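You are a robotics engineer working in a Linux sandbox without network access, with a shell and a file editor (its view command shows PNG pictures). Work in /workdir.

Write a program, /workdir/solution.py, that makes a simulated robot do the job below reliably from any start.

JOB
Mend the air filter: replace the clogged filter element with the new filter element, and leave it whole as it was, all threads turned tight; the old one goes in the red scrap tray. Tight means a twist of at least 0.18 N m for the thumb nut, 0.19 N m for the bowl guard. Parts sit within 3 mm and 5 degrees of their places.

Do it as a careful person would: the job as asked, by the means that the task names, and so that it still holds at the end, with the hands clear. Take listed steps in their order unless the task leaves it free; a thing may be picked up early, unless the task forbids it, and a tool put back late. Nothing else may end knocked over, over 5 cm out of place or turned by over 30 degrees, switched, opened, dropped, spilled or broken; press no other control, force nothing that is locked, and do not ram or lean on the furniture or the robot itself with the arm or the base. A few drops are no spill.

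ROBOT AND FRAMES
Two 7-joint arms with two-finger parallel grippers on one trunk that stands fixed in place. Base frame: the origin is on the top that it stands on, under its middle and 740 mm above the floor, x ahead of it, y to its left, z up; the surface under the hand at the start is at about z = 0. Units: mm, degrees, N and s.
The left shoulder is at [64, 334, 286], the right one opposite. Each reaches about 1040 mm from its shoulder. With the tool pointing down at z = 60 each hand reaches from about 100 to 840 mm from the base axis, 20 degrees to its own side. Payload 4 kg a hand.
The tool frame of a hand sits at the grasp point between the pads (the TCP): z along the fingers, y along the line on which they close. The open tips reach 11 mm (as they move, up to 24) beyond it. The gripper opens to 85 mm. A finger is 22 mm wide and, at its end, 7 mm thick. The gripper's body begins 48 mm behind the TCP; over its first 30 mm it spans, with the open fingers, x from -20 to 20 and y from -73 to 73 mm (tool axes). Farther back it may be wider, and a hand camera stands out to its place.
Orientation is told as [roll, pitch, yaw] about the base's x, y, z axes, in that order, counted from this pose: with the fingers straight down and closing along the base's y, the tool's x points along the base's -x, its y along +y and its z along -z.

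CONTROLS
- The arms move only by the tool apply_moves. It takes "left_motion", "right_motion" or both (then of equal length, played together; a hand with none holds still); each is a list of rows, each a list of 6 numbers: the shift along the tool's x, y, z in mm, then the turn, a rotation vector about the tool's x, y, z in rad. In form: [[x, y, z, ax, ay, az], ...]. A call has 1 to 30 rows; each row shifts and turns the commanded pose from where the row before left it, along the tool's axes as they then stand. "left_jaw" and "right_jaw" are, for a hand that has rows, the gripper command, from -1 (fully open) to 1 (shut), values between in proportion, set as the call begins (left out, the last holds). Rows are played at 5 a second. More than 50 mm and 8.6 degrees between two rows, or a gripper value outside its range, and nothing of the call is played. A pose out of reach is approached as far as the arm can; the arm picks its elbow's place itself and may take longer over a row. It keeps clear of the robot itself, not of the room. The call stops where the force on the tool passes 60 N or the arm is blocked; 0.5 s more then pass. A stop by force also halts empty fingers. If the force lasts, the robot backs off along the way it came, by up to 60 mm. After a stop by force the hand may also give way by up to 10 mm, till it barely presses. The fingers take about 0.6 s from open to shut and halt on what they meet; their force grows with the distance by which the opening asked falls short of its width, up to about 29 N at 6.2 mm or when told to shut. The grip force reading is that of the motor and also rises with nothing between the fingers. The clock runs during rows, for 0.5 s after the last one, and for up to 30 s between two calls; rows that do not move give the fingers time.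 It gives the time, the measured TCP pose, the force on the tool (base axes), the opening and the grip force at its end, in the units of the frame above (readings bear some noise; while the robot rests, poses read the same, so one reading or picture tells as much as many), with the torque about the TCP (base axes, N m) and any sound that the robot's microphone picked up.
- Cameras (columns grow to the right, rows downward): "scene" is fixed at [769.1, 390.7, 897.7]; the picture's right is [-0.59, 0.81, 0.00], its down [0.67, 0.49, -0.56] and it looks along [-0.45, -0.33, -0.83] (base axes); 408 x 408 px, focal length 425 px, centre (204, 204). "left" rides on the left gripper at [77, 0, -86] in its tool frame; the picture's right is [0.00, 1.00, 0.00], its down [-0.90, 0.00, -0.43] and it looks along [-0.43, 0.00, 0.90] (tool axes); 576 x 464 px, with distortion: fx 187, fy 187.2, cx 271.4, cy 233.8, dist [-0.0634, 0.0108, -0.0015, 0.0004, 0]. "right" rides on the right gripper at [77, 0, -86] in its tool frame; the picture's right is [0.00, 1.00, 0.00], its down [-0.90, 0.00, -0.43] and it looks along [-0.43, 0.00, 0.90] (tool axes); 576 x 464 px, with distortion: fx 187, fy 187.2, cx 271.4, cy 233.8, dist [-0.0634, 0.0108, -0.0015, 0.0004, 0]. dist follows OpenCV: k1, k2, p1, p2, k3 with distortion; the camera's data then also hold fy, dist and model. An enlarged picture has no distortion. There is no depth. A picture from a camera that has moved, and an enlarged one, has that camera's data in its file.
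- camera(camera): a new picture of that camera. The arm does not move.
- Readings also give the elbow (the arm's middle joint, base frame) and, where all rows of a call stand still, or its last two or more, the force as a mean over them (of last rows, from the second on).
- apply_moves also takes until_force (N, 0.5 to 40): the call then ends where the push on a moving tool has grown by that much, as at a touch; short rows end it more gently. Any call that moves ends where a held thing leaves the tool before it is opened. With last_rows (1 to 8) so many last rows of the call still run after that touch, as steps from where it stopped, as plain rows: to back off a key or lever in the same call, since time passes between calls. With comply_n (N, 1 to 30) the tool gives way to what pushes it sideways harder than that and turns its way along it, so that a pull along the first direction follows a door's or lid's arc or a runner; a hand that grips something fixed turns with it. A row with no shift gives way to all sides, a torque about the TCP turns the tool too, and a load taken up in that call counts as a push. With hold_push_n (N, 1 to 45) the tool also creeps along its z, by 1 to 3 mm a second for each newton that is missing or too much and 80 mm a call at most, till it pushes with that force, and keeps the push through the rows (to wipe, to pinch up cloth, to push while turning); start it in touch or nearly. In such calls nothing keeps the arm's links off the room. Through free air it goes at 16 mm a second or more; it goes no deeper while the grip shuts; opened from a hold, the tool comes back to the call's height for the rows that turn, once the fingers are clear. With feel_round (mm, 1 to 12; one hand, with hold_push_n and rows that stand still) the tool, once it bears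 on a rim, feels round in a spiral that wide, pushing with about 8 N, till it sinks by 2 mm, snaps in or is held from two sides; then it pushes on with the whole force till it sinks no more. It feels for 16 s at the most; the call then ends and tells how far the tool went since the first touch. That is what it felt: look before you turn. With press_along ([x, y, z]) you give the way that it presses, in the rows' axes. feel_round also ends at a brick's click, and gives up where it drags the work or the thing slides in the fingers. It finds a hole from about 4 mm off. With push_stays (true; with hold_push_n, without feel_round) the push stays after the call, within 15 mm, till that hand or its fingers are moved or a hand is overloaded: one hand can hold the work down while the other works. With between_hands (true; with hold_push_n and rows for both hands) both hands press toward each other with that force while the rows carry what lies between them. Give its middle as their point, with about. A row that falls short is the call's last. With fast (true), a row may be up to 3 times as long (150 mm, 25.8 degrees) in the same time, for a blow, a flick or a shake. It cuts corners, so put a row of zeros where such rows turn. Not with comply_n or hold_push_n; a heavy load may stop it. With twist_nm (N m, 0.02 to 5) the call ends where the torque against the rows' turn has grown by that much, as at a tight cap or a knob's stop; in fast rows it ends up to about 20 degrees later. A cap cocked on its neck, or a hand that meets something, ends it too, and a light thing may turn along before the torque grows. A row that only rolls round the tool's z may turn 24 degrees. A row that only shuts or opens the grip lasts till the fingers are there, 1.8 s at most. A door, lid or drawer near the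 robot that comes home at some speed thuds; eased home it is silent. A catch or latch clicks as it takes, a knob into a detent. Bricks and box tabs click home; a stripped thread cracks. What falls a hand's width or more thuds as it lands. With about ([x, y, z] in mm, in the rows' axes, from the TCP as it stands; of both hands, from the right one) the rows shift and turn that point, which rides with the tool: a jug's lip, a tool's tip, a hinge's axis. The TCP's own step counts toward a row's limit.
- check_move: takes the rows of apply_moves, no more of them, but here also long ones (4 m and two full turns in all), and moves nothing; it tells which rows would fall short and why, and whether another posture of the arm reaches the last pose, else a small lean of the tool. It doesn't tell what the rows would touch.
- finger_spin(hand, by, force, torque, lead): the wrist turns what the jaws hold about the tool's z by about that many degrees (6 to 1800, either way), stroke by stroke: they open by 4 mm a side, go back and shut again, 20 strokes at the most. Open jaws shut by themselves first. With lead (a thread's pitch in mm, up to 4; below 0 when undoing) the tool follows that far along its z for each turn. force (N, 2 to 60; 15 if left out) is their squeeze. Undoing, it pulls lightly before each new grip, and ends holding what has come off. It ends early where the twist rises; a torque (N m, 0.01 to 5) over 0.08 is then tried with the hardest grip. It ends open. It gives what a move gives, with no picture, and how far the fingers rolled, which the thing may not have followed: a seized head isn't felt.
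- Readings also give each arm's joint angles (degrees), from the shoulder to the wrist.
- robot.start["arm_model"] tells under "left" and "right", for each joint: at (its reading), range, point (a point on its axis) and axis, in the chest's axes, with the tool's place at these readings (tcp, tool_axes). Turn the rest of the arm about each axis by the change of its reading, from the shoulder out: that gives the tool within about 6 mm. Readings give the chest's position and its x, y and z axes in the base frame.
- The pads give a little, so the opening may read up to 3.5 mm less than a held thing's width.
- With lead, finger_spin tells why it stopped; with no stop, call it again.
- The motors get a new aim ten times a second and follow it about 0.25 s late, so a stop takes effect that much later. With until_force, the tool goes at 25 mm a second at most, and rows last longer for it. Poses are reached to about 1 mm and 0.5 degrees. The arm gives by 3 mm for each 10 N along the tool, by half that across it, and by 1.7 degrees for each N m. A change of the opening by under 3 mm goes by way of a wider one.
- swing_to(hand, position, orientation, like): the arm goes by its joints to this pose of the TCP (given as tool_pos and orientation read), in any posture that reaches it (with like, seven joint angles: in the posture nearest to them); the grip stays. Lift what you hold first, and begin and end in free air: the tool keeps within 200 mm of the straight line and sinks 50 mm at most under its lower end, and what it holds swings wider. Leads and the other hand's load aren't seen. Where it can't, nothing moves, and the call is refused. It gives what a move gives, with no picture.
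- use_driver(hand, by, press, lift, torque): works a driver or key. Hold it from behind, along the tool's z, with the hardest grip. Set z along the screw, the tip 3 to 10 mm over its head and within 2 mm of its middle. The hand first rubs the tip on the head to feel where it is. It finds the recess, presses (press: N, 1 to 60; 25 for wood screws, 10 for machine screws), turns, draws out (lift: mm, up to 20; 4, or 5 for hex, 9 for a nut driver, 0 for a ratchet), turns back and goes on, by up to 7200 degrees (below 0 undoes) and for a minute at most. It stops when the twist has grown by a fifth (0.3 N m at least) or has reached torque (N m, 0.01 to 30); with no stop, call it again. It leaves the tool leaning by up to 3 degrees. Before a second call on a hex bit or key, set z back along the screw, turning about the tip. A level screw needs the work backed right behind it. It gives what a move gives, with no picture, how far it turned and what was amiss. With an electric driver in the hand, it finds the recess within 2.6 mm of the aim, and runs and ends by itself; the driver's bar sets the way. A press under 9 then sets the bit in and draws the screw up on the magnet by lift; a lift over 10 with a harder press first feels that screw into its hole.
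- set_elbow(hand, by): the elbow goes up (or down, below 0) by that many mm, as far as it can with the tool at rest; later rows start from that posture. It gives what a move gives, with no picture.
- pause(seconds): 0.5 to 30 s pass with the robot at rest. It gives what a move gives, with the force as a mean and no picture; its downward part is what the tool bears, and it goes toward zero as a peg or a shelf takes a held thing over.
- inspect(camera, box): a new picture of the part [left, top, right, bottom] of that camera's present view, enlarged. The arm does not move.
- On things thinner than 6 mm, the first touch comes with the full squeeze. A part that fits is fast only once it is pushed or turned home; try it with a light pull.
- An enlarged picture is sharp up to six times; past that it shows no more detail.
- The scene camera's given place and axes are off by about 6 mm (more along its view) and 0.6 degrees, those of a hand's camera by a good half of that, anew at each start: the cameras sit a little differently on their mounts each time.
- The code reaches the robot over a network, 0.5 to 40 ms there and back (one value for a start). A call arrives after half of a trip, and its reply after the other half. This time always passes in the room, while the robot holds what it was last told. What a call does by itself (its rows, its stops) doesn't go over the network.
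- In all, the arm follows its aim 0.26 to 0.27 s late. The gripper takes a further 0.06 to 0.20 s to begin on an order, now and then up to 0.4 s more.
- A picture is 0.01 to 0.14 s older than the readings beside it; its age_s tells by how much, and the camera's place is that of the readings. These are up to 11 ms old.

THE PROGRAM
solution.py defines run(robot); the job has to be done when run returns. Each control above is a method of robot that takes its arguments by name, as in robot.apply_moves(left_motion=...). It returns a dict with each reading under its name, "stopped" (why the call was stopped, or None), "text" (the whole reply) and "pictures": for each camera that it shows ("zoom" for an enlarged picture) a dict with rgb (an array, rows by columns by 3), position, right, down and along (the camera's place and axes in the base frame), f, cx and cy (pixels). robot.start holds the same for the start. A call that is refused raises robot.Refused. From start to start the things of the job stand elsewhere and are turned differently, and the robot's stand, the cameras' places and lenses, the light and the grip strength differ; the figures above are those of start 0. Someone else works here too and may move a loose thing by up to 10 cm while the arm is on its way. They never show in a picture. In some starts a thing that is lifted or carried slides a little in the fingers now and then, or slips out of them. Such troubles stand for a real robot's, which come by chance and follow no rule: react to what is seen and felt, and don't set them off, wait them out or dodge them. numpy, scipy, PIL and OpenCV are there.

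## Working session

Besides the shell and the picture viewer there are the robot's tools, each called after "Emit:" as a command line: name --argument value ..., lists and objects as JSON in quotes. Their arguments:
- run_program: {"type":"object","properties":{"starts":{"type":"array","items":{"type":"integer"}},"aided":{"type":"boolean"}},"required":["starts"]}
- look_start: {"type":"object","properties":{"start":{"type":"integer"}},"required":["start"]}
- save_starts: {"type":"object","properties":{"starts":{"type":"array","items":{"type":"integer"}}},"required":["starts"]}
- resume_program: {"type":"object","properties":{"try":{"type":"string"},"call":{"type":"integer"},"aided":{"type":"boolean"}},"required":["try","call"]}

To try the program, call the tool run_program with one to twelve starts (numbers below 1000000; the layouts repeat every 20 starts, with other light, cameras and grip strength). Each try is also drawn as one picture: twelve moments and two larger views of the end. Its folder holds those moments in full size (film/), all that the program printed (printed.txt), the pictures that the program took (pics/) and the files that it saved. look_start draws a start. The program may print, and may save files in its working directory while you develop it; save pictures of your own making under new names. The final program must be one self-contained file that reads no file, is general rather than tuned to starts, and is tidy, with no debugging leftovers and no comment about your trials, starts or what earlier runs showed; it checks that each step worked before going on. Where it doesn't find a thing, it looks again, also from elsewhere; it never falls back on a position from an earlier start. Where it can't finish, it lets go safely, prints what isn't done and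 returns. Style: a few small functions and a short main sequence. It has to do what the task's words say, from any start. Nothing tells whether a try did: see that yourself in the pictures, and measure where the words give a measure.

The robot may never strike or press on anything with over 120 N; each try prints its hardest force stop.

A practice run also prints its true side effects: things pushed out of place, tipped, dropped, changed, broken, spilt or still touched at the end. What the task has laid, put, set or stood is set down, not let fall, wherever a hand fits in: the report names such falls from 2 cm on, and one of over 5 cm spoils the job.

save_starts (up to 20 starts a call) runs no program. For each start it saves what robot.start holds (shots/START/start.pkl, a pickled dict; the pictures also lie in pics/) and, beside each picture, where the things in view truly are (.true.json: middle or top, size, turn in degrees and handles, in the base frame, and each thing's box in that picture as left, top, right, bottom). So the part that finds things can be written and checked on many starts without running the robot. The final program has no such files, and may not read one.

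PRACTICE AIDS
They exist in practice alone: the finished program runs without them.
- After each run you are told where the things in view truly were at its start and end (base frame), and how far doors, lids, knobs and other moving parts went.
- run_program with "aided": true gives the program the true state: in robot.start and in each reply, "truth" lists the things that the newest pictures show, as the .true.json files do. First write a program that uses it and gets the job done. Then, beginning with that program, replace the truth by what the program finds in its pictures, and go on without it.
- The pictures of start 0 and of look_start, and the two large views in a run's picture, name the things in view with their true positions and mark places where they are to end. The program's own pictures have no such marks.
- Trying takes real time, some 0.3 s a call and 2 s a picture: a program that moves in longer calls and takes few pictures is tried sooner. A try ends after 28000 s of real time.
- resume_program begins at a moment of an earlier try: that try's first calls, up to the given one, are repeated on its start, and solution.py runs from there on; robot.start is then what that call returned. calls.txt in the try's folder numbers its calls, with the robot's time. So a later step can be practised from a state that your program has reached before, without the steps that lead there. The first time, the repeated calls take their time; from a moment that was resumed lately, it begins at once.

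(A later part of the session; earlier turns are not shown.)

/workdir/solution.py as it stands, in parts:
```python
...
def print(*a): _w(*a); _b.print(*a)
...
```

View /workdir/runs/043_start131/film.png

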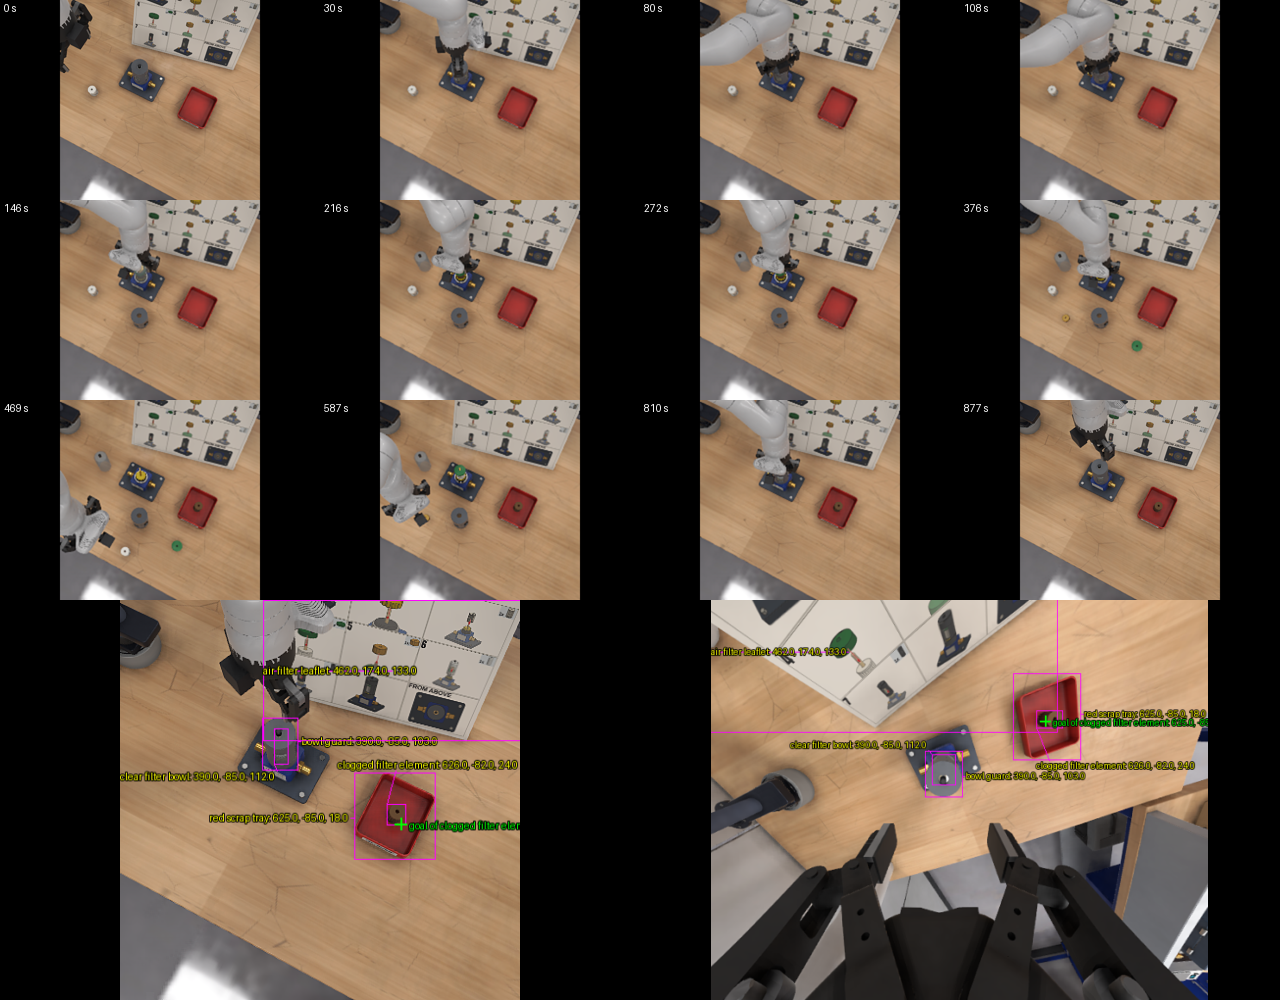

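```bash
cd /workdir && cat tw.py; for s in 131 132 134 125; do echo == $s; grep "screw_tight" runs/043_start$s/log.txt | awk '/op 2[0-9]\./' | tail -16 | sed -E 's/^([0-9]+) ([0-9.]+) ([a-z_\/]+) ([0-9]+) \[([^]]*)\] e \[[^]]*\] \[([^]]*)\] j7 ([-0-9.]+) F (\[[^]]*\]) M ([-0-9.]+) .*op ([0-9.]+)(.*)/\1 \3 pos \5 rpy \6 F \8 M \9/' | cut -c1-170; done
```

```text
import sys,re
for d in sys.argv[1:]:
    L=open(d+'/log.txt').read().split('\n'); seqs=[]; cur=None
    for l in L:
        if 'screw_tight' in l and ' M ' in l:
            if cur is None: cur=[]; seqs.append(cur)
            cur.append(float(re.search(r' M (\S+)',l)[1]))
        elif 'pick_up' in l: cur=None
    tr=[l[9:60] for l in L if l.startswith('Trouble')]
    print(d.split('/')[-1],[s[-4:] for s in seqs],tr,L[-2][:60])
== 131
330 put_on/screw_tight/stroke/roll pos 390.1, -84.7, 153.9 rpy -0.1, 0.1, -72.7 F [-2.17, -1.0, 0.84] M 0.04
331 put_on/screw_tight/stroke/roll pos 390.1, -84.8, 153.9 rpy -0.1, 0.1, -79.7 F [-0.63, -0.57, -0.12] M 0.05
332 put_on/screw_tight/stroke/roll pos 390.1, -84.8, 153.9 rpy -0.1, 0.1, -86.5 F [-0.19, 0.42, 0.12] M 0.08
333 put_on/screw_tight/stroke/roll pos 390.1, -84.8, 153.9 rpy -0.1, 0.1, -93.6 F [-0.44, -0.86, 2.38] M 0.11
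334 put_on/screw_tight/stroke/roll pos 390.1, -84.8, 153.9 rpy -0.1, 0.1, -96.4 F [0.51, -0.91, 0.89] M 0.09
335 put_on/screw_tight/stroke/roll pos 390.1, -84.6, 153.8 rpy 0.0, 0.0, -99.5 F [0.87, -0.48, 0.11] M 0.12
336 put_on/screw_tight/stroke/roll pos 390.2, -84.4, 153.7 rpy 0.0, 0.0, -102.5 F [1.88, -1.41, 0.12] M 0.12
337 put_on/screw_tight/stroke/roll pos 390.2, -84.4, 153.7 rpy 0.0, 0.1, -105.5 F [3.06, 0.52, 0.14] M 0.05
338 put_on/screw_tight/stroke/roll pos 390.3, -84.2, 153.7 rpy 0.1, 0.1, -112.3 F [1.93, 0.26, 0.33] M 0.12
339 put_on/screw_tight/stroke/roll pos 390.3, -84.5, 153.7 rpy 0.1, 0.3, -115.4 F [2.88, 1.1, 0.28] M 0.23
340 put_on/screw_tight/stroke/roll pos 390.4, -84.5, 153.7 rpy 0.0, 0.0, -118.4 F [1.03, 0.06, 0.58] M 0.13
341 put_on/screw_tight/stroke/roll pos 390.4, -84.4, 153.7 rpy 0.0, 0.0, -121.4 F [0.69, -0.2, 0.65] M 0.27
342 put_on/screw_tight/stroke/roll pos 390.5, -84.4, 153.7 rpy -0.1, 0.0, -124.2 F [0.4, -0.25, 0.51] M 0.31
343 put_on/screw_tight/stroke/roll pos 390.3, -84.7, 153.7 rpy 0.0, 0.3, -127.2 F [2.86, 0.59, -0.07] M 0.2
344 put_on/screw_tight/stroke/roll pos 390.0, -85.1, 153.6 rpy 0.0, 0.4, -130.3 F [2.72, 0.98, -0.04] M 0.1
345 put_on/screw_tight/stroke/roll pos 390.0, -85.1, 153.6 rpy 0.0, 0.0, -133.2 F [0.6, 0.01, 0.2] M 0.28
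== 132
260 put_on/screw_tight/stroke/roll pos 390.1, -84.8, 153.7 rpy -0.2, 0.1, -97.1 F [2.91, -0.78, 0.28] M 0.14
261 put_on/screw_tight/stroke/roll pos 390.1, -84.9, 153.7 rpy -0.2, 0.2, -99.9 F [4.34, 1.1, -0.21] M 0.09
262 put_on/screw_tight/stroke/roll pos 390.1, -84.8, 153.7 rpy -0.1, 0.2, -103.0 F [2.99, -0.52, -0.42] M 0.23
263 put_on/screw_tight/stroke/roll pos 390.1, -84.8, 153.7 rpy 0.0, 0.2, -105.6 F [2.98, -1.01, 0.17] M 0.17
264 put_on/screw_tight/stroke/roll pos 390.1, -84.8, 153.7 rpy 0.1, 0.1, -108.7 F [4.01, 0.52, -0.07] M 0.23
265 put_on/screw_tight/stroke/roll pos 390.0, -84.9, 153.7 rpy 0.2, 0.2, -111.7 F [3.55, -0.51, -0.15] M 0.13
266 put_on/screw_tight/stroke/roll pos 390.1, -84.8, 153.6 rpy 0.3, 0.3, -114.7 F [3.38, -0.69, -0.02] M 0.4
267 put_on/screw_tight/stroke/roll pos 390.2, -84.7, 153.6 rpy 0.3, 0.1, -117.4 F [3.7, -0.98, -0.08] M 0.18
268 put_on/screw_tight/stroke/roll pos 390.1, -84.8, 153.6 rpy 0.3, 0.3, -120.5 F [3.94, 0.26, -0.01] M 0.24
269 put_on/screw_tight/stroke/roll pos 390.2, -84.9, 153.5 rpy 0.1, 0.3, -123.8 F [2.82, -1.19, -0.04] M 0.39
270 put_on/screw_tight/stroke/roll pos 390.0, -85.0, 153.5 rpy 0.2, 0.3, -126.6 F [3.01, -1.18, 0.04] M 0.23
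271 put_on/screw_tight/stroke/roll pos 390.0, -85.1, 153.5 rpy 0.2, 0.1, -129.9 F [3.2, -1.23, 0.13] M 0.07
272 put_on/screw_tight/stroke/roll pos 389.5, -85.2, 153.7 rpy 0.2, 0.1, -136.9 F [2.78, -0.99, 0.37] M 0.15
273 put_on/screw_tight/stroke/roll pos 390.0, -84.7, 153.7 rpy 0.2, 0.0, -140.2 F [1.74, -1.56, 0.25] M 0.09
274 put_on/screw_tight/stroke/roll pos 390.0, -84.7, 153.7 rpy 0.3, 0.1, -143.2 F [2.47, -2.03, 0.1] M 0.03
275 put_on/screw_tight/stroke/roll pos 389.9, -84.8, 153.7 rpy 0.1, 0.0, -149.6 F [2.76, -2.07, 0.18] M 0.4
== 134
274 put_on/screw_tight/stroke/roll pos 390.2, -84.2, 153.8 rpy -0.2, 0.0, -94.7 F [0.12, -0.59, 3.08] M 0.1
275 put_on/screw_tight/stroke/roll pos 390.3, -84.2, 153.8 rpy -0.2, 0.0, -97.8 F [0.26, -0.11, 0.33] M 0.11
276 put_on/screw_tight/stroke/roll pos 390.3, -84.2, 153.8 rpy -0.2, 0.0, -100.4 F [-0.04, -0.92, 2.65] M 0.19
277 put_on/screw_tight/stroke/roll pos 390.3, -84.2, 153.8 rpy -0.2, 0.0, -103.7 F [0.19, -0.63, 2.88] M 0.13
278 put_on/screw_tight/stroke/roll pos 390.4, -84.2, 153.8 rpy -0.2, 0.0, -106.8 F [0.18, -0.28, 2.88] M 0.19
279 put_on/screw_tight/stroke/roll pos 390.4, -84.2, 153.8 rpy -0.2, 0.0, -109.5 F [0.34, -0.62, 3.11] M 0.2
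280 put_on/screw_tight/stroke/roll pos 390.4, -84.2, 153.7 rpy -0.2, 0.0, -112.3 F [0.17, -0.25, 3.24] M 0.24
281 put_on/screw_tight/stroke/roll pos 390.5, -84.0, 153.8 rpy -0.1, 0.0, -115.4 F [2.44, -0.75, 0.8] M 0.23
282 put_on/screw_tight/stroke/roll pos 390.2, -84.6, 153.7 rpy -0.1, 0.2, -118.8 F [1.64, 0.44, 2.55] M 0.18
283 put_on/screw_tight/stroke/roll pos 390.1, -84.8, 153.6 rpy -0.2, 0.2, -121.5 F [0.55, 0.04, 3.03] M 0.14
284 put_on/screw_tight/stroke/roll pos 389.9, -85.1, 153.5 rpy -0.2, 0.1, -124.6 F [-0.1, -0.88, 1.07] M 0.14
285 put_on/screw_tight/stroke/roll pos 390.3, -84.5, 153.5 rpy -0.1, 0.0, -127.9 F [2.02, -1.42, 0.21] M 0.0
286 put_on/screw_tight/stroke/roll pos 390.7, -84.2, 153.4 rpy 0.0, 0.2, -134.6 F [2.4, -0.01, 1.5] M -0.02
287 put_on/screw_tight/stroke/roll pos 390.4, -84.6, 153.4 rpy 0.2, -0.1, -141.4 F [2.01, -1.85, -0.03] M 0.34
288 put_on/screw_tight/stroke/roll pos 390.5, -84.4, 153.3 rpy 0.2, 0.0, -144.3 F [2.92, -1.93, 0.29] M 0.3
289 put_on/screw_tight/stroke/roll pos 390.3, -84.7, 153.3 rpy 0.0, 0.0, -147.6 F [2.4, -2.09, 0.45] M 0.32
== 125
271 put_on/screw_tight/stroke/roll pos 389.7, -84.5, 154.6 rpy 0.2, 0.0, -69.7 F [0.15, 0.92, -2.1] M 0.0
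272 put_on/screw_tight/stroke/roll pos 389.7, -84.4, 154.6 rpy 0.2, 0.0, -76.5 F [-0.03, -0.14, 0.24] M -0.04
273 put_on/screw_tight/stroke/roll pos 389.8, -84.4, 154.6 rpy 0.2, 0.0, -83.3 F [-2.25, 0.52, -1.81] M 0.04
274 put_on/screw_tight/stroke/roll pos 389.8, -84.4, 154.6 rpy 0.2, 0.0, -90.6 F [-0.54, 1.02, -2.27] M 0.06
275 put_on/screw_tight/stroke/roll pos 389.9, -84.4, 154.5 rpy 0.3, 0.0, -97.2 F [-0.29, -0.24, 0.22] M 0.07
276 put_on/screw_tight/stroke/roll pos 390.0, -84.5, 154.7 rpy -0.1, 0.1, -104.5 F [-0.02, 0.7, -0.1] M 0.09
277 put_on/screw_tight/stroke/roll pos 390.1, -84.5, 154.7 rpy -0.1, 0.1, -107.4 F [0.32, -0.26, 0.07] M 0.11
278 put_on/screw_tight/stroke/roll pos 390.5, -83.9, 154.9 rpy -0.2, 0.0, -110.7 F [0.17, -1.25, -0.02] M 0.07
279 put_on/screw_tight/stroke/roll pos 390.6, -84.0, 155.0 rpy -0.1, 0.1, -117.4 F [0.85, 0.65, 0.13] M 0.19
280 put_on/screw_tight/stroke/roll pos 390.5, -84.1, 155.0 rpy 0.0, 0.3, -120.2 F [3.62, 1.27, 0.08] M 0.25
281 put_on/screw_tight/stroke/roll pos 390.5, -84.1, 155.1 rpy 0.2, 0.1, -123.2 F [2.03, -1.15, 0.0] M 0.24
282 put_on/screw_tight/stroke/roll pos 390.5, -84.2, 155.1 rpy 0.2, 0.2, -125.8 F [3.14, 0.17, 0.18] M 0.35
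283 put_on/screw_tight/stroke/roll pos 390.3, -84.5, 154.9 rpy 0.1, 0.4, -129.2 F [3.63, 0.55, 0.18] M 0.15
284 put_on/screw_tight/stroke/roll pos 390.2, -84.6, 155.0 rpy 0.2, 0.3, -132.1 F [2.35, 1.43, -0.23] M 0.35
285 put_on/screw_tight/stroke/roll pos 390.2, -84.8, 154.9 rpy 0.0, 0.3, -134.9 F [0.86, -0.1, -0.01] M 0.18
286 put_on/screw_tight/stroke/roll pos 390.1, -84.8, 155.0 rpy 0.1, -0.1, -138.2 F [0.44, -0.02, -0.16] M 0.29
```

```bash
cd /workdir && cat > loosen.py <<'E'
import numpy as np
def run(robot):
    side = 'left' if robot.start.get('left_opening', 85) < 40 else 'right'
    def nut():
        r = robot.camera(camera=side)
        t = r.get('truth') or []
        return [(x.get('turn') if isinstance(x, dict) else x) for x in t if 'nut' in str(x.get('name') if isinstance(x, dict) else x)]
    print(side, robot.start[side + '_opening'], robot.start[side + '_torque'], 'nut', nut())
    out = []
    for i in range(26):
        r = robot.apply_moves(**{side + '_motion': [[0, 0, 0, 0, 0, float(-np.radians(2.0))], [0] * 6, [0] * 6]})
        out.append((r[side + '_orientation'][2], r[side + '_torque'][2], nut() if i % 3 == 2 else ''))
    print('; '.join(f'{a} {b} {c}' for a, b, c in out))
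E
cp loosen.py solution.py; sed -n '344,347p' runs/043_start131/calls.txt | cut -c1-200; head -3 runs/043_start131/calls.txt | cut -c1-200
```

```text
344 729.3 s apply_moves
345 730.4 s apply_moves
346 731.4 s apply_moves
347 733.1 s apply_moves
1 0.1 s camera
2 0.1 s camera
3 2.5 s swing_to
```

Emit:
resume_program --try "043_start131" --call 345 --aided true

```text
start 131: the program ran to its end; ended at 757 s after 35 calls; force stops 0; side effects: af nut is still touched; picture: runs/044_start131/film.png
truly, at the start (base frame, mm): new filter element middle [248.0, -207.0, 20.0], turned -176.0 degrees; clear filter bowl middle [390.0, -85.0, 112.0], turned 0.0 degrees; bowl guard middle [390.0, -85.0, 103.0], turned 0.0 degrees; scrap top [625.0, -85.0, 4.0], turned 0.0 degrees; air filter leaflet middle [462.0, 174.0, 133.0], turned 12.0 degrees
truly, at the end (base frame, mm): swirl ring middle [390.0, -85.0, 71.0], turned 0.0 degrees; new filter element middle [391.0, -85.0, 96.0], turned 53.0 degrees; baffle disc middle [389.0, -85.0, 122.0], turned -148.0 degrees; clear filter bowl middle [229.0, -94.0, 52.0], turned -150.0 degrees; thumb nut middle [390.0, -85.0, 135.0], turned -39.0 degrees; bowl guard middle [461.0, -224.0, 52.0], turned 171.0 degrees; clogged filter element middle [626.0, -82.0, 24.0], turned 98.0 degrees; scrap top [625.0, -85.0, 4.0], turned 0.0 degrees; air filter leaflet middle [462.0, 174.0, 133.0], turned 12.0 degrees; red scrap tray middle [625.0, -85.0, 18.0], turned 0.0 degrees
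right 27.2 [0.14, 0.03, 0.18] nut [None]
-131.8 -0.03 ; -129.9 -0.06 ; -127.5 0.07 [None]; -126.1 -0.15 ; -124.2 -0.1 ; -122.2 -0.24 [None]; -120.1 -0.42 ; -118.2 -0.2 ; -116.2 -0.1 [None]; -114.0 -0.25 ; -112.0 -0.16 ; -109.8 -0.02 [None]; -108.1 -0.05 ; -106.0 -0.13 ; -104.1 -0.12 [None]; -101.9 -0.12 ; -99.8 -0.06 ; -97.9 -0.09 [None]; -95.9 -0.08 ; -93.7 -0.07 ; -91.6 -0.05 [None]; -90.0 -0.05 ; -88.0 -0.06 ; -85.7 -0.07 [None]; -83.9 -0.05 ; -81.9 -0.04
```

Emit:
resume_program --try "043_start132" --call 275 --aided true

```text
start 132: the program ran to its end; ended at 640 s after 35 calls; force stops 0; side effects: af nut is still touched; picture: runs/045_start132/film.png
truly, at the start (base frame, mm): swirl ring middle [390.0, -85.0, 71.0], turned 0.0 degrees; new filter element middle [353.0, -7.0, 20.0], turned -55.0 degrees; clear filter bowl middle [390.0, -85.0, 112.0], turned 0.0 degrees; bowl guard middle [390.0, -85.0, 103.0], turned 0.0 degrees; clogged filter element middle [390.0, -85.0, 96.0], turned 0.0 degrees; scrap top [625.0, -85.0, 4.0], turned 0.0 degrees; air filter leaflet middle [505.0, 206.0, 133.0], turned 1.0 degrees
truly, at the end (base frame, mm): swirl ring middle [390.0, -85.0, 71.0], turned 0.0 degrees; new filter element middle [390.0, -85.0, 96.0], turned -55.0 degrees; baffle disc middle [390.0, -85.0, 122.0], turned 70.0 degrees; clear filter bowl middle [230.0, -96.0, 52.0], turned -100.0 degrees; thumb nut middle [390.0, -85.0, 135.0], turned -56.0 degrees; bowl guard middle [440.0, -225.0, 52.0], turned 173.0 degrees; clogged filter element middle [625.0, -85.0, 24.0], turned 12.0 degrees; scrap top [625.0, -85.0, 4.0], turned 0.0 degrees; red scrap tray middle [625.0, -85.0, 18.0], turned 0.0 degrees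; air filter leaflet middle [505.0, 206.0, 133.0], turned 1.0 degrees
right 27.0 [-0.03, 0.0, 0.17] nut [None]
-148.8 -0.29 ; -146.6 -0.21 ; -144.4 -0.15 [None]; -142.6 -0.18 ; -140.5 -0.16 ; -138.4 0.14 [None]; -136.2 -0.06 ; -134.2 0.05 ; -132.1 -0.04 [None]; -130.3 -0.2 ; -128.4 -0.1 ; -126.8 -0.24 [None]; -124.5 -0.18 ; -122.8 -0.28 ; -120.4 -0.24 [None]; -118.6 -0.11 ; -116.5 -0.09 ; -114.3 -0.17 [None]; -112.5 -0.13 ; -110.5 -0.14 ; -108.6 -0.08 [None]; -106.5 -0.17 ; -104.7 -0.06 ; -102.2 -0.08 [None]; -100.3 -0.07 ; -98.2 -0.04
```

Emit:
resume_program --try "043_start129" --call 1 --aided true

```text
start 129: the program ran to its end; ended at 31 s after 35 calls; force stops 0; side effects: none; picture: runs/046_start129/film.png
truly, at the start (base frame, mm): swirl ring middle [390.0, -85.0, 71.0], turned 0.0 degrees; new filter element middle [346.0, -211.0, 20.0], turned 102.0 degrees; clear filter bowl middle [390.0, -85.0, 112.0], turned 0.0 degrees; bowl guard middle [390.0, -85.0, 103.0], turned 0.0 degrees; clogged filter element middle [390.0, -85.0, 96.0], turned 0.0 degrees; scrap top [625.0, -85.0, 4.0], turned 0.0 degrees; air filter leaflet middle [475.0, 122.0, 133.0], turned 1.0 degrees
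truly, at the end (base frame, mm): swirl ring middle [390.0, -85.0, 71.0], turned 0.0 degrees; new filter element middle [346.0, -211.0, 20.0], turned 102.0 degrees; clear filter bowl middle [390.0, -85.0, 112.0], turned 0.0 degrees; bowl guard middle [390.0, -85.0, 103.0], turned 0.0 degrees; clogged filter element middle [390.0, -85.0, 96.0], turned 0.0 degrees; scrap top [625.0, -85.0, 4.0], turned 0.0 degrees; air filter leaflet middle [475.0, 122.0, 133.0], turned 1.0 degrees
right 85.5 [-0.03, 0.04, -0.02] nut []
2.0 0.01 ; 4.0 -0.04 ; 5.8 -0.02 []; 8.1 0.01 ; 9.9 -0.03 ; 12.0 0.01 []; 14.0 0.03 ; 15.8 0.0 ; 18.1 0.0 []; 19.9 0.03 ; 21.9 0.0 ; 24.0 0.02 []; 25.8 -0.02 ; 27.8 0.01 ; 29.8 0.01 []; 31.8 0.02 ; 33.9 -0.04 ; 36.0 0.0 []; 37.8 0.03 ; 39.8 0.0 ; 42.1 0.02 []; 43.9 0.0 ; 46.0 -0.02 ; 48.0 -0.01 []; 50.1 0.04 ; 51.9 0.01
```

```bash
cd /workdir && for s in 129 133; do grep "screw_tight" runs/043_start$s/log.txt | awk '/op 2[0-9]\./' | tail -1 | cut -c1-60; done; cat $(ls shots/*/pics/*right*.true.json | head -1) | head -30
```

```text
285 642.1 put_on/screw_tight/stroke/roll 3 [390.3, -85.0, 15
292 635.1 put_on/screw_tight/stroke/roll 3 [459.8, 84.3, 152
{"time_s": 0.0, "things": [{"name": "new filter element", "centre": [592.0, 129.0, 20.0], "size": [30.0, 30.0, 40.0], "yaw": -157.0, "tilt": 0, "foot_top_z": [0.0, 40.0], "box": [331, 250, 346, 261]}, {"name": "clear filter bowl", "centre": [360.0, 85.0, 112.0], "size": [48.0, 48.0, 103.0], "yaw": 180.0, "tilt": 0, "foot_top_z": [60.0, 163.0], "box": [331, 168, 362, 191]}, {"name": "bowl guard", "centre": [360.0, 85.0, 103.0], "size": [56.0, 56.0, 105.0], "yaw": 180.0, "tilt": 0, "foot_top_z": [51.0, 155.0], "box": [326, 165, 373, 202]}, {"name": "scrap", "top": [125.0, 85.0, 4.0], "size": [104.0, 124.0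], "yaw": 180.0}, {"name": "air filter leaflet", "centre": [451.0, -183.0, 133.0], "size": [420.0, 193.0, 265.0], "yaw": 173.0, "tilt": 0, "foot_top_z": [0.0, 265.0], "box": [131, 81, 275, 348]}]}
```

```bash
cd /workdir && cat > ramp.py <<'E'
import numpy as np
def run(robot):
    side = 'left' if robot.start.get('left_opening', 85) < 40 else 'right'
    def nut():
        t = robot.camera(camera=side).get('truth') or []
        if isinstance(t, dict): t = t['things']
        return [x.get('yaw') for x in t if 'nut' in x['name']]
    for i in range(34):
        r = robot.apply_moves(**{side + '_motion': [[0, 0, 0, 0, 0, float(np.radians(3.0))], [0] * 6, [0] * 6]})
        m = [r[side + '_torque'][2]] + [robot.apply_moves(**{side + '_motion': [[0] * 6]})[side + '_torque'][2] for _ in range(7)]
        print(r[side + '_orientation'][2], nut(), 'first', m[0], 'mean', round(np.mean(m), 2), 'sd', round(np.std(m), 2), 'gf', r[side + '_grip_force'])
E
cp ramp.py solution.py; for s in 134 129 133; do echo $s; grep "screw_tight" runs/043_start$s/log.txt | awk '/op 2[0-9]\./' | sed -E 's/^([0-9]+) ([0-9.]+) ([a-z_\/]+) ([0-9]+) \[([^]]*)\] e \[[^]]*\] \[[^,]*,[^,]*, ([^]]*)\] j7 ([-0-9.]+) F (\[[^]]*\]) M ([-0-9.]+) .*op ([0-9.]+)(.*)/\1:\6:\9/' | tail -32 | tr '\n' ' '; echo; done
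```

```text
134
247:101.6:0.02 250:-36.6:-0.01 251:101.8:-0.02 254:-36.4:0.02 255:102.5:-0.01 259:-37.3:-0.02 260:102.1:0.0 263:-37.0:0.01 264:101.9:0.04 267:-36.6:0.04 268:-57.1:0.02 269:-64.0:0.04 270:-71.0:0.03 271:-78.0:0.0 272:-85.0:0.07 273:-91.6:0.13 274:-94.7:0.1 275:-97.8:0.11 276:-100.4:0.19 277:-103.7:0.13 278:-106.8:0.19 279:-109.5:0.2 280:-112.3:0.24 281:-115.4:0.23 282:-118.8:0.18 283:-121.5:0.14 284:-124.6:0.14 285:-127.9:0.0 286:-134.6:-0.02 287:-141.4:0.34 288:-144.3:0.3 289:-147.6:0.32 
129
235:-19.8:0.05 236:105.6:0.05 239:-40.4:-0.02 240:95.6:0.0 243:-41.4:0.04 244:95.4:0.02 248:-41.5:-0.02 249:96.4:0.03 253:-41.5:0.01 254:95.9:0.01 258:-41.3:0.02 259:96.2:0.0 263:-41.9:-0.05 264:96.1:0.0 268:-41.6:0.01 269:-50.9:0.02 270:-58.0:0.04 271:-65.1:0.04 272:-72.1:0.01 273:-78.9:0.09 274:-81.9:0.11 275:-84.6:0.14 276:-87.7:0.15 277:-90.5:0.13 278:-93.6:0.15 279:-96.7:0.08 280:-103.4:0.17 281:-106.6:0.06 282:-113.6:0.2 283:-116.6:0.28 284:-119.1:0.27 285:-122.2:0.27 
133
248:33.0:-0.03 251:-92.9:0.01 252:29.4:-0.03 255:-94.2:-0.01 256:30.9:0.03 259:-94.0:0.03 260:32.3:-0.02 263:-92.7:0.02 264:31.7:0.0 267:-96.0:0.04 268:31.6:-0.03 272:-93.1:0.04 273:31.8:-0.02 276:-93.3:0.01 277:117.0:0.06 278:110.2:-0.03 279:103.2:0.0 280:96.1:0.0 281:89.2:0.01 282:82.0:0.1 283:79.3:0.12 284:76.3:0.13 285:73.3:0.12 286:70.4:0.14 287:67.4:0.16 288:64.4:0.23 289:61.7:0.29 290:58.8:0.32 291:55.6:0.25 292:52.7:0.28 
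```

Emit:
resume_program --try "043_start134" --call 269 --aided true

```text
start 134: the program ran to its end; ended at 801 s after 306 calls; force stops 0; side effects: af nut is still touched; picture: runs/047_start134/film.png
truly, at the start (base frame, mm): swirl ring middle [390.0, -85.0, 71.0], turned 0.0 degrees; new filter element middle [192.0, -73.0, 20.0], turned -35.0 degrees; clear filter bowl middle [390.0, -85.0, 112.0], turned 0.0 degrees; bowl guard middle [390.0, -85.0, 103.0], turned 0.0 degrees; clogged filter element middle [390.0, -85.0, 96.0], turned 0.0 degrees; scrap top [625.0, -85.0, 4.0], turned 0.0 degrees; air filter leaflet middle [431.0, 148.0, 133.0], turned -17.0 degrees
truly, at the end (base frame, mm): swirl ring middle [390.0, -85.0, 71.0], turned 0.0 degrees; new filter element middle [389.0, -85.0, 96.0], turned -37.0 degrees; baffle disc middle [390.0, -86.0, 122.0], turned 76.0 degrees; clear filter bowl middle [460.0, -225.0, 52.0], turned 28.0 degrees; thumb nut middle [390.0, -85.0, 135.0], turned -97.0 degrees; bowl guard middle [330.0, -225.0, 52.0], turned 169.0 degrees; clogged filter element middle [626.0, -82.0, 24.0], turned 18.0 degrees; scrap top [625.0, -85.0, 4.0], turned 0.0 degrees; air filter leaflet middle [431.0, 148.0, 133.0], turned -17.0 degrees; red scrap tray middle [625.0, -85.0, 18.0], turned 0.0 degrees
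-67.1 [-45.0] first 0.04 mean 0.04 sd 0.01 gf 30.7
-69.8 [-48.0] first 0.02 mean 0.02 sd 0.02 gf 31.2
-72.8 [-51.0] first 0.04 mean 0.04 sd 0.03 gf 31.1
-76.0 [-54.0] first 0.01 mean 0.03 sd 0.03 gf 31.3
-78.8 [-57.0] first 0.0 mean 0.02 sd 0.02 gf 30.4
-81.7 [-60.0] first 0.05 mean 0.03 sd 0.02 gf 30.9
-84.9 [-64.0] first 0.04 mean 0.03 sd 0.01 gf 30.1
-87.9 [-67.0] first 0.03 mean 0.02 sd 0.01 gf 31.0
-90.7 [-70.0] first 0.1 mean 0.05 sd 0.03 gf 30.5
-93.6 [-73.0] first 0.1 mean 0.08 sd 0.03 gf 30.8
-96.9 [-76.0] first 0.13 mean 0.07 sd 0.03 gf 30.4
-99.7 [-79.0] first 0.13 mean 0.08 sd 0.02 gf 30.4
-102.6 [-82.0] first 0.23 mean 0.08 sd 0.08 gf 30.8
-105.7 [-85.0] first 0.28 mean 0.1 sd 0.08 gf 31.0
-108.7 [-88.0] first 0.12 mean 0.12 sd 0.03 gf 30.7
-111.3 [-90.0] first 0.3 mean 0.18 sd 0.08 gf 31.1
-114.5 [-91.0] first 0.27 mean 0.18 sd 0.05 gf 30.5
-117.5 [-91.0] first 0.07 mean 0.07 sd 0.07 gf 30.8
-120.4 [-91.0] first 0.1 mean 0.09 sd 0.08 gf 31.0
-123.6 [-91.0] first 0.1 mean 0.03 sd 0.06 gf 30.4
-126.6 [-91.0] first 0.13 mean 0.02 sd 0.1 gf 30.4
-129.9 [-91.0] first 0.03 mean 0.03 sd 0.04 gf 30.6
-132.8 [-91.0] first 0.05 mean -0.09 sd 0.09 gf 31.0
-135.8 [-91.0] first 0.18 mean 0.1 sd 0.07 gf 30.7
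-138.3 [-92.0] first 0.2 mean 0.15 sd 0.08 gf 30.4
-141.2 [-94.0] first 0.21 mean 0.17 sd 0.1 gf 30.9
-144.0 [-96.0] first 0.27 mean 0.21 sd 0.08 gf 31.1
-147.2 [-96.0] first 0.21 mean 0.14 sd 0.11 gf 30.5
-150.2 [-97.0] first 0.33 mean 0.17 sd 0.11 gf 30.5
-153.4 [-97.0] first 0.12 mean 0.09 sd 0.07 gf 30.8
-156.4 [-97.0] first 0.24 mean 0.12 sd 0.09 gf 30.5
-159.5 [-97.0] first 0.12 mean 0.11 sd 0.03 gf 31.1
-162.7 [-97.0] first 0.01 mean 0.01 sd 0.06 gf 30.6
-165.8 [-97.0] first 0.14 mean 0.02 sd 0.09 gf 30.5
```

Emit:
resume_program --try "043_start129" --call 270 --aided true

```text
start 129: the program ran to its end; ended at 841 s after 306 calls; force stops 0; side effects: af nut is still touched; picture: runs/048_start129/film.png
truly, at the start (base frame, mm): swirl ring middle [390.0, -85.0, 71.0], turned 0.0 degrees; new filter element middle [346.0, -211.0, 20.0], turned 102.0 degrees; clear filter bowl middle [390.0, -85.0, 112.0], turned 0.0 degrees; bowl guard middle [390.0, -85.0, 103.0], turned 0.0 degrees; clogged filter element middle [390.0, -85.0, 96.0], turned 0.0 degrees; scrap top [625.0, -85.0, 4.0], turned 0.0 degrees; air filter leaflet middle [475.0, 122.0, 133.0], turned 1.0 degrees
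truly, at the end (base frame, mm): swirl ring middle [390.0, -85.0, 71.0], turned 0.0 degrees; new filter element middle [390.0, -86.0, 96.0], turned 102.0 degrees; baffle disc middle [389.0, -85.0, 122.0], turned 47.0 degrees; clear filter bowl middle [229.0, -95.0, 52.0], turned -128.0 degrees; thumb nut middle [390.0, -85.0, 135.0], turned -78.0 degrees; bowl guard middle [460.0, -224.0, 52.0], turned -158.0 degrees; clogged filter element middle [625.0, -83.0, 24.0], turned 40.0 degrees; scrap top [625.0, -85.0, 4.0], turned 0.0 degrees; air filter leaflet middle [475.0, 122.0, 133.0], turned 1.0 degrees; red scrap tray middle [625.0, -85.0, 18.0], turned 0.0 degrees
-61.0 [-31.0] first 0.02 mean 0.0 sd 0.02 gf 38.2
-64.0 [-34.0] first 0.01 mean 0.02 sd 0.02 gf 38.6
-66.7 [-36.0] first 0.04 mean 0.03 sd 0.01 gf 39.4
-69.8 [-39.0] first 0.04 mean 0.03 sd 0.02 gf 38.8
-72.7 [-42.0] first 0.0 mean 0.02 sd 0.01 gf 39.2
-76.0 [-46.0] first 0.09 mean 0.04 sd 0.02 gf 38.7
-78.6 [-48.0] first 0.06 mean 0.04 sd 0.01 gf 39.4
-81.7 [-51.0] first 0.09 mean 0.06 sd 0.02 gf 39.1
-84.7 [-54.0] first 0.13 mean 0.06 sd 0.03 gf 38.9
-87.7 [-57.0] first 0.17 mean 0.06 sd 0.04 gf 39.1
-90.7 [-60.0] first 0.2 mean 0.08 sd 0.06 gf 38.6
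-93.7 [-62.0] first 0.16 mean 0.09 sd 0.04 gf 38.8
-96.6 [-63.0] first 0.19 mean 0.09 sd 0.05 gf 39.1
-99.7 [-63.0] first 0.11 mean 0.08 sd 0.02 gf 38.7
-102.7 [-63.0] first 0.11 mean 0.07 sd 0.06 gf 39.0
-105.7 [-63.0] first 0.11 mean 0.05 sd 0.06 gf 39.1
-108.4 [-64.0] first 0.24 mean 0.08 sd 0.09 gf 38.9
-111.3 [-66.0] first 0.19 mean 0.06 sd 0.08 gf 39.2
-114.5 [-69.0] first 0.3 mean 0.16 sd 0.1 gf 38.8
-117.4 [-71.0] first 0.18 mean 0.14 sd 0.07 gf 39.1
-120.3 [-73.0] first 0.35 mean 0.21 sd 0.1 gf 39.0
-123.1 [-75.0] first 0.31 mean 0.22 sd 0.12 gf 39.3
-126.4 [-76.0] first 0.43 mean 0.22 sd 0.13 gf 38.6
-129.2 [-76.0] first 0.35 mean 0.17 sd 0.13 gf 38.9
-132.5 [-77.0] first 0.29 mean 0.13 sd 0.12 gf 39.0
-135.4 [-77.0] first 0.24 mean 0.09 sd 0.1 gf 38.7
-138.7 [-77.0] first 0.16 mean 0.13 sd 0.11 gf 38.7
-141.8 [-77.0] first 0.2 mean 0.04 sd 0.11 gf 38.9
-144.8 [-77.0] first 0.14 mean -0.03 sd 0.11 gf 38.3
-147.9 [-77.0] first -0.1 mean -0.02 sd 0.06 gf 38.7
-150.5 [-77.0] first 0.21 mean 0.01 sd 0.13 gf 38.8
-153.5 [-77.0] first 0.26 mean 0.13 sd 0.13 gf 38.8
-156.3 [-78.0] first 0.28 mean 0.2 sd 0.09 gf 38.6
-159.4 [-78.0] first 0.3 mean 0.21 sd 0.11 gf 39.5
```

```bash
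cd /workdir && for r in runs/036_* runs/039_* runs/043_*; do g=$(grep "screw_tight" $r/log.txt | awk '/op 2[0-9]\./' | tail -1 | sed -E 's/.*gf ([0-9.]+) op ([0-9.]+).*/\1 \2/'); n=$(grep "pull_off/unscrew" $r/log.txt | awk '/op 2[0-9]\./' | head -1 | cut -d' ' -f1); echo "$g $(basename $r) first_unscrew $n"; done | sort -n | awk 'NR<=8||NR>=34'; grep -n "" runs/043_start134/log.txt | grep -B6 -A6 "pull_off/unscrew" | awk '/op (2[0-9]|4[0-9])\./' | head -8 | cut -c1-220
```

```text
29.5 26.8 036_start108 first_unscrew 87
29.7 26.9 043_start127 first_unscrew 75
30.2 26.5 039_start113 first_unscrew 74
30.3 26.8 039_start112 first_unscrew 71
30.7 27.0 043_start131 first_unscrew 73
30.8 26.8 043_start133 first_unscrew 71
30.9 26.9 036_start107 first_unscrew 72
31.0 26.9 036_start111 first_unscrew 75
41.3 26.8 036_start110 first_unscrew 70
42.9 26.9 043_start130 first_unscrew 73
44.8 26.5 039_start116 first_unscrew 71
152:68 179.1 take/pull_off/travel/feel_to 5 [390.3, -84.5, 195.5] e [0.3, 0.1, 0.5] [0.3, 0.0, 92.3] j7 -120.3 F [-0.3, -0.3, 0.3] M 0.0 el 677.1 gf 0.1 op 46.0  
153:69 181.5 take_off/take/pull_off/feel_to 9 [390.5, -84.8, 156.3] e [0.5, -0.2, 0.3] [0.3, 0.0, 92.3] j7 -119.5 F [-0.3, 0.6, -0.3] M 0.0 el 670.2 gf 0.0 op 46.0  
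154:70 182.2 take_off/take/pull_off/settle 1 [390.2, -84.9, 155.3] e [0.5, -0.4, 0.2] [0.3, 0.0, 92.4] j7 -119.5 F [0.0, 0.3, 0.1] M -0.03 el 667.4 gf 0.0 op 46.0  
155:71 183.9 take_off/take/pull_off/grasp 1 [390.1, -84.9, 155.3] e [0.4, -0.4, 0.2] [0.3, 0.0, 92.4] j7 -119.5 F [-0.13, -0.07, 0.03] M 0.03 el 667.4 gf 30.7 op 27.2  
156:72 185.4 pull_off/unscrew/stroke/roll 5 [390.0, -84.9, 155.4] e [0.3, -0.4, 0.3] [0.1, 0.0, 104.2] j7 -109.4 F [-0.2, 0.2, 0.5] M -0.03 el 668.4 gf 31.3 op 27.2  
157:73 189.4 pull_off/unscrew/stroke/roll 11 [390.3, -85.2, 156.0] e [0.6, -0.7, 0.2] [0.1, -0.2, -17.4] j7 72.9 F [0.1, -1.5, -0.2] M 0.02 el 536.1 gf 30.5 op 27.2  
158:74 190.6 unscrew/stroke/regrip/release 1 [390.1, -84.5, 156.2] e [0.4, 0.0, 0.4] [0.1, -0.1, -17.4] j7 72.8 F [-0.02, -0.55, -0.13] M 0.05 el 536.1 gf 0.1 op 40.3  
159:75 194.0 unscrew/stroke/regrip/roll 11 [390.4, -83.3, 157.2] e [0.7, 1.2, 1.5] [-0.2, 0.2, 107.6] j7 -51.1 F [0.0, 0.4, -0.1] M -0.02 el 509.0 gf 0.2 op 40.3  
```

```bash
cd /workdir && cat > ramp2.py <<'E'
import numpy as np
def run(robot):
    side = 'left' if robot.start.get('left_opening', 85) < 60 else 'right'
    def nut(full=False):
        t = robot.camera(camera=side).get('truth') or []
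        if isinstance(t, dict): t = t['things']
        return [x if full else x.get('yaw') for x in t if 'nut' in x['name']]
    print('factory', nut(True))
    for step in [-3.0] * 21 + [3.0] * 34:
        r = robot.apply_moves(**{side + '_motion': [[0, 0, 0, 0, 0, float(np.radians(step))]]})
        m = [r[side + '_torque'][2]] + [robot.apply_moves(**{side + '_motion': [[0] * 6]})[side + '_torque'][2] for _ in range(4)]
        print(r[side + '_orientation'][2], nut(), *m)
E
cp ramp2.py solution.py
```

```text
(no output)
```

Emit:
resume_program --try "043_start134" --call 71 --aided true

```text
start 134: the program ran to its end; ended at 389 s after 331 calls; force stops 0; side effects: af nut is still touched; picture: runs/049_start134/film.png
truly, at the start (base frame, mm): swirl ring middle [390.0, -85.0, 71.0], turned 0.0 degrees; new filter element middle [192.0, -73.0, 20.0], turned -35.0 degrees; clear filter bowl middle [390.0, -85.0, 112.0], turned 0.0 degrees; bowl guard middle [390.0, -85.0, 103.0], turned 0.0 degrees; clogged filter element middle [390.0, -85.0, 96.0], turned 0.0 degrees; scrap top [625.0, -85.0, 4.0], turned 0.0 degrees; air filter leaflet middle [431.0, 148.0, 133.0], turned -17.0 degrees
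truly, at the end (base frame, mm): swirl ring middle [390.0, -85.0, 71.0], turned 0.0 degrees; new filter element middle [192.0, -73.0, 20.0], turned -35.0 degrees; baffle disc middle [390.0, -85.0, 122.0], turned 0.0 degrees; clear filter bowl middle [460.0, -225.0, 52.0], turned 28.0 degrees; thumb nut middle [390.0, -85.0, 135.0], turned -14.0 degrees; bowl guard middle [330.0, -225.0, 52.0], turned 169.0 degrees; clogged filter element middle [390.0, -85.0, 96.0], turned 0.0 degrees; scrap top [625.0, -85.0, 4.0], turned 0.0 degrees; air filter leaflet middle [431.0, 148.0, 133.0], turned -17.0 degrees; red scrap tray middle [625.0, -85.0, 18.0], turned 0.0 degrees
factory [{'name': 'thumb nut', 'centre': [390.0, -85.0, 135.0], 'size': [27.0, 27.0, 14.0], 'yaw': 0.0, 'tilt': 0, 'foot_top_z': [128.0, 142.0]}]
95.2 [3.0] -0.13 -0.07 -0.06 -0.02 -0.02
98.3 [6.0] -0.12 -0.06 -0.06 -0.04 -0.01
101.4 [9.0] -0.11 -0.07 -0.03 -0.04 -0.02
104.5 [12.0] -0.05 -0.03 -0.06 -0.05 -0.05
107.3 [15.0] -0.08 -0.03 0.03 -0.04 -0.07
110.1 [18.0] -0.03 -0.04 -0.02 -0.03 -0.01
113.2 [21.0] -0.07 -0.01 -0.01 0.0 -0.05
116.0 [24.0] -0.06 -0.02 -0.04 -0.03 -0.03
119.2 [27.0] -0.03 -0.01 -0.02 -0.03 -0.02
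122.3 [29.0] -0.06 0.03 -0.02 0.02 -0.04
125.2 [32.0] -0.04 0.01 0.02 -0.01 -0.04
128.5 [36.0] 0.0 0.0 0.01 -0.01 -0.02
131.4 [38.0] -0.05 -0.02 -0.06 -0.03 0.01
134.1 [41.0] -0.05 0.0 -0.02 -0.04 0.0
137.3 [44.0] -0.06 -0.02 -0.01 0.02 0.0
140.4 [47.0] 0.0 -0.03 -0.01 -0.03 -0.02
143.5 [50.0] 0.0 -0.01 -0.02 0.01 -0.03
146.4 [53.0] -0.05 -0.03 -0.04 0.01 -0.03
149.3 [56.0] -0.04 -0.01 0.0 0.02 -0.03
152.3 [59.0] -0.03 0.0 -0.05 0.0 -0.01
155.4 [62.0] -0.06 0.01 -0.01 0.03 0.0
152.5 [59.0] 0.0 0.03 -0.01 0.04 0.03
149.7 [56.0] 0.01 0.05 0.0 0.02 0.02
146.6 [53.0] 0.02 0.05 0.01 0.01 -0.02
143.6 [50.0] 0.03 0.03 0.0 0.04 0.03
140.7 [47.0] 0.03 0.04 0.07 0.03 0.05
137.7 [44.0] 0.0 0.03 0.06 0.05 0.04
134.6 [41.0] 0.04 -0.01 0.05 0.01 0.04
131.2 [38.0] 0.04 0.04 0.03 -0.02 0.0
128.6 [35.0] 0.07 0.02 0.01 0.02 0.05
125.7 [32.0] 0.04 0.05 0.01 0.02 -0.02
122.5 [29.0] 0.05 0.03 0.01 0.02 0.0
119.7 [26.0] 0.0 -0.02 -0.01 0.07 0.02
116.7 [23.0] 0.05 -0.01 -0.01 0.04 0.02
113.3 [20.0] 0.02 0.03 0.04 0.02 0.05
110.5 [17.0] 0.04 0.04 0.04 0.06 0.01
107.9 [14.0] 0.09 0.06 0.02 0.03 0.02
104.5 [11.0] 0.06 0.09 0.04 0.05 0.01
101.5 [8.0] 0.12 0.05 0.09 0.05 0.04
98.8 [5.0] 0.13 0.11 0.05 0.05 0.03
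95.8 [2.0] 0.17 0.08 0.1 0.07 0.01
92.7 [-1.0] 0.17 0.12 0.09 0.07 0.06
89.8 [-4.0] 0.23 0.17 0.05 0.13 0.04
86.8 [-5.0] 0.23 0.15 0.11 0.14 0.06
83.8 [-6.0] 0.24 0.15 0.08 0.04 0.05
81.0 [-6.0] 0.18 0.08 0.05 0.02 0.2
77.6 [-6.0] 0.14 0.14 -0.01 0.01 -0.03
74.4 [-6.0] 0.06 0.01 0.01 0.09 0.02
71.5 [-6.0] 0.05 0.05 0.01 0.0 -0.03
68.8 [-7.0] 0.26 0.17 0.15 0.02 0.05
66.1 [-8.0] 0.31 0.33 0.2 0.18 0.21
63.0 [-10.0] 0.31 0.32 0.27 0.21 -0.03
60.1 [-12.0] 0.45 0.28 0.11 0.22 0.25
57.3 [-14.0] 0.4 0.14 0.16 0.07 0.11
54.1 [-14.0] 0.35 0.15 0.07 0.07 0.22
```

```bash
cd /workdir && grep -ihoE "crack[^']*|thud[^']*|click[^']*" runs/036_*/log.txt runs/039_*/log.txt runs/043_*/log.txt | sort | uniq -c; cp main.py solution.py && cmp main.py solution.py && grep -nE "open\(|truth|print\(|TODO|debug|start [0-9]" solution.py
```

```text
      1 thud
837:                print(f'Could not park the {part.name}: {trouble}.')
849:                print(f'Trouble: {trouble}.')
867:        print('The filter is mended.')
869:        print(f'Stopped, as {trouble}. Not done: ' + ', '.join(step[0] for step in steps) + '.')
```

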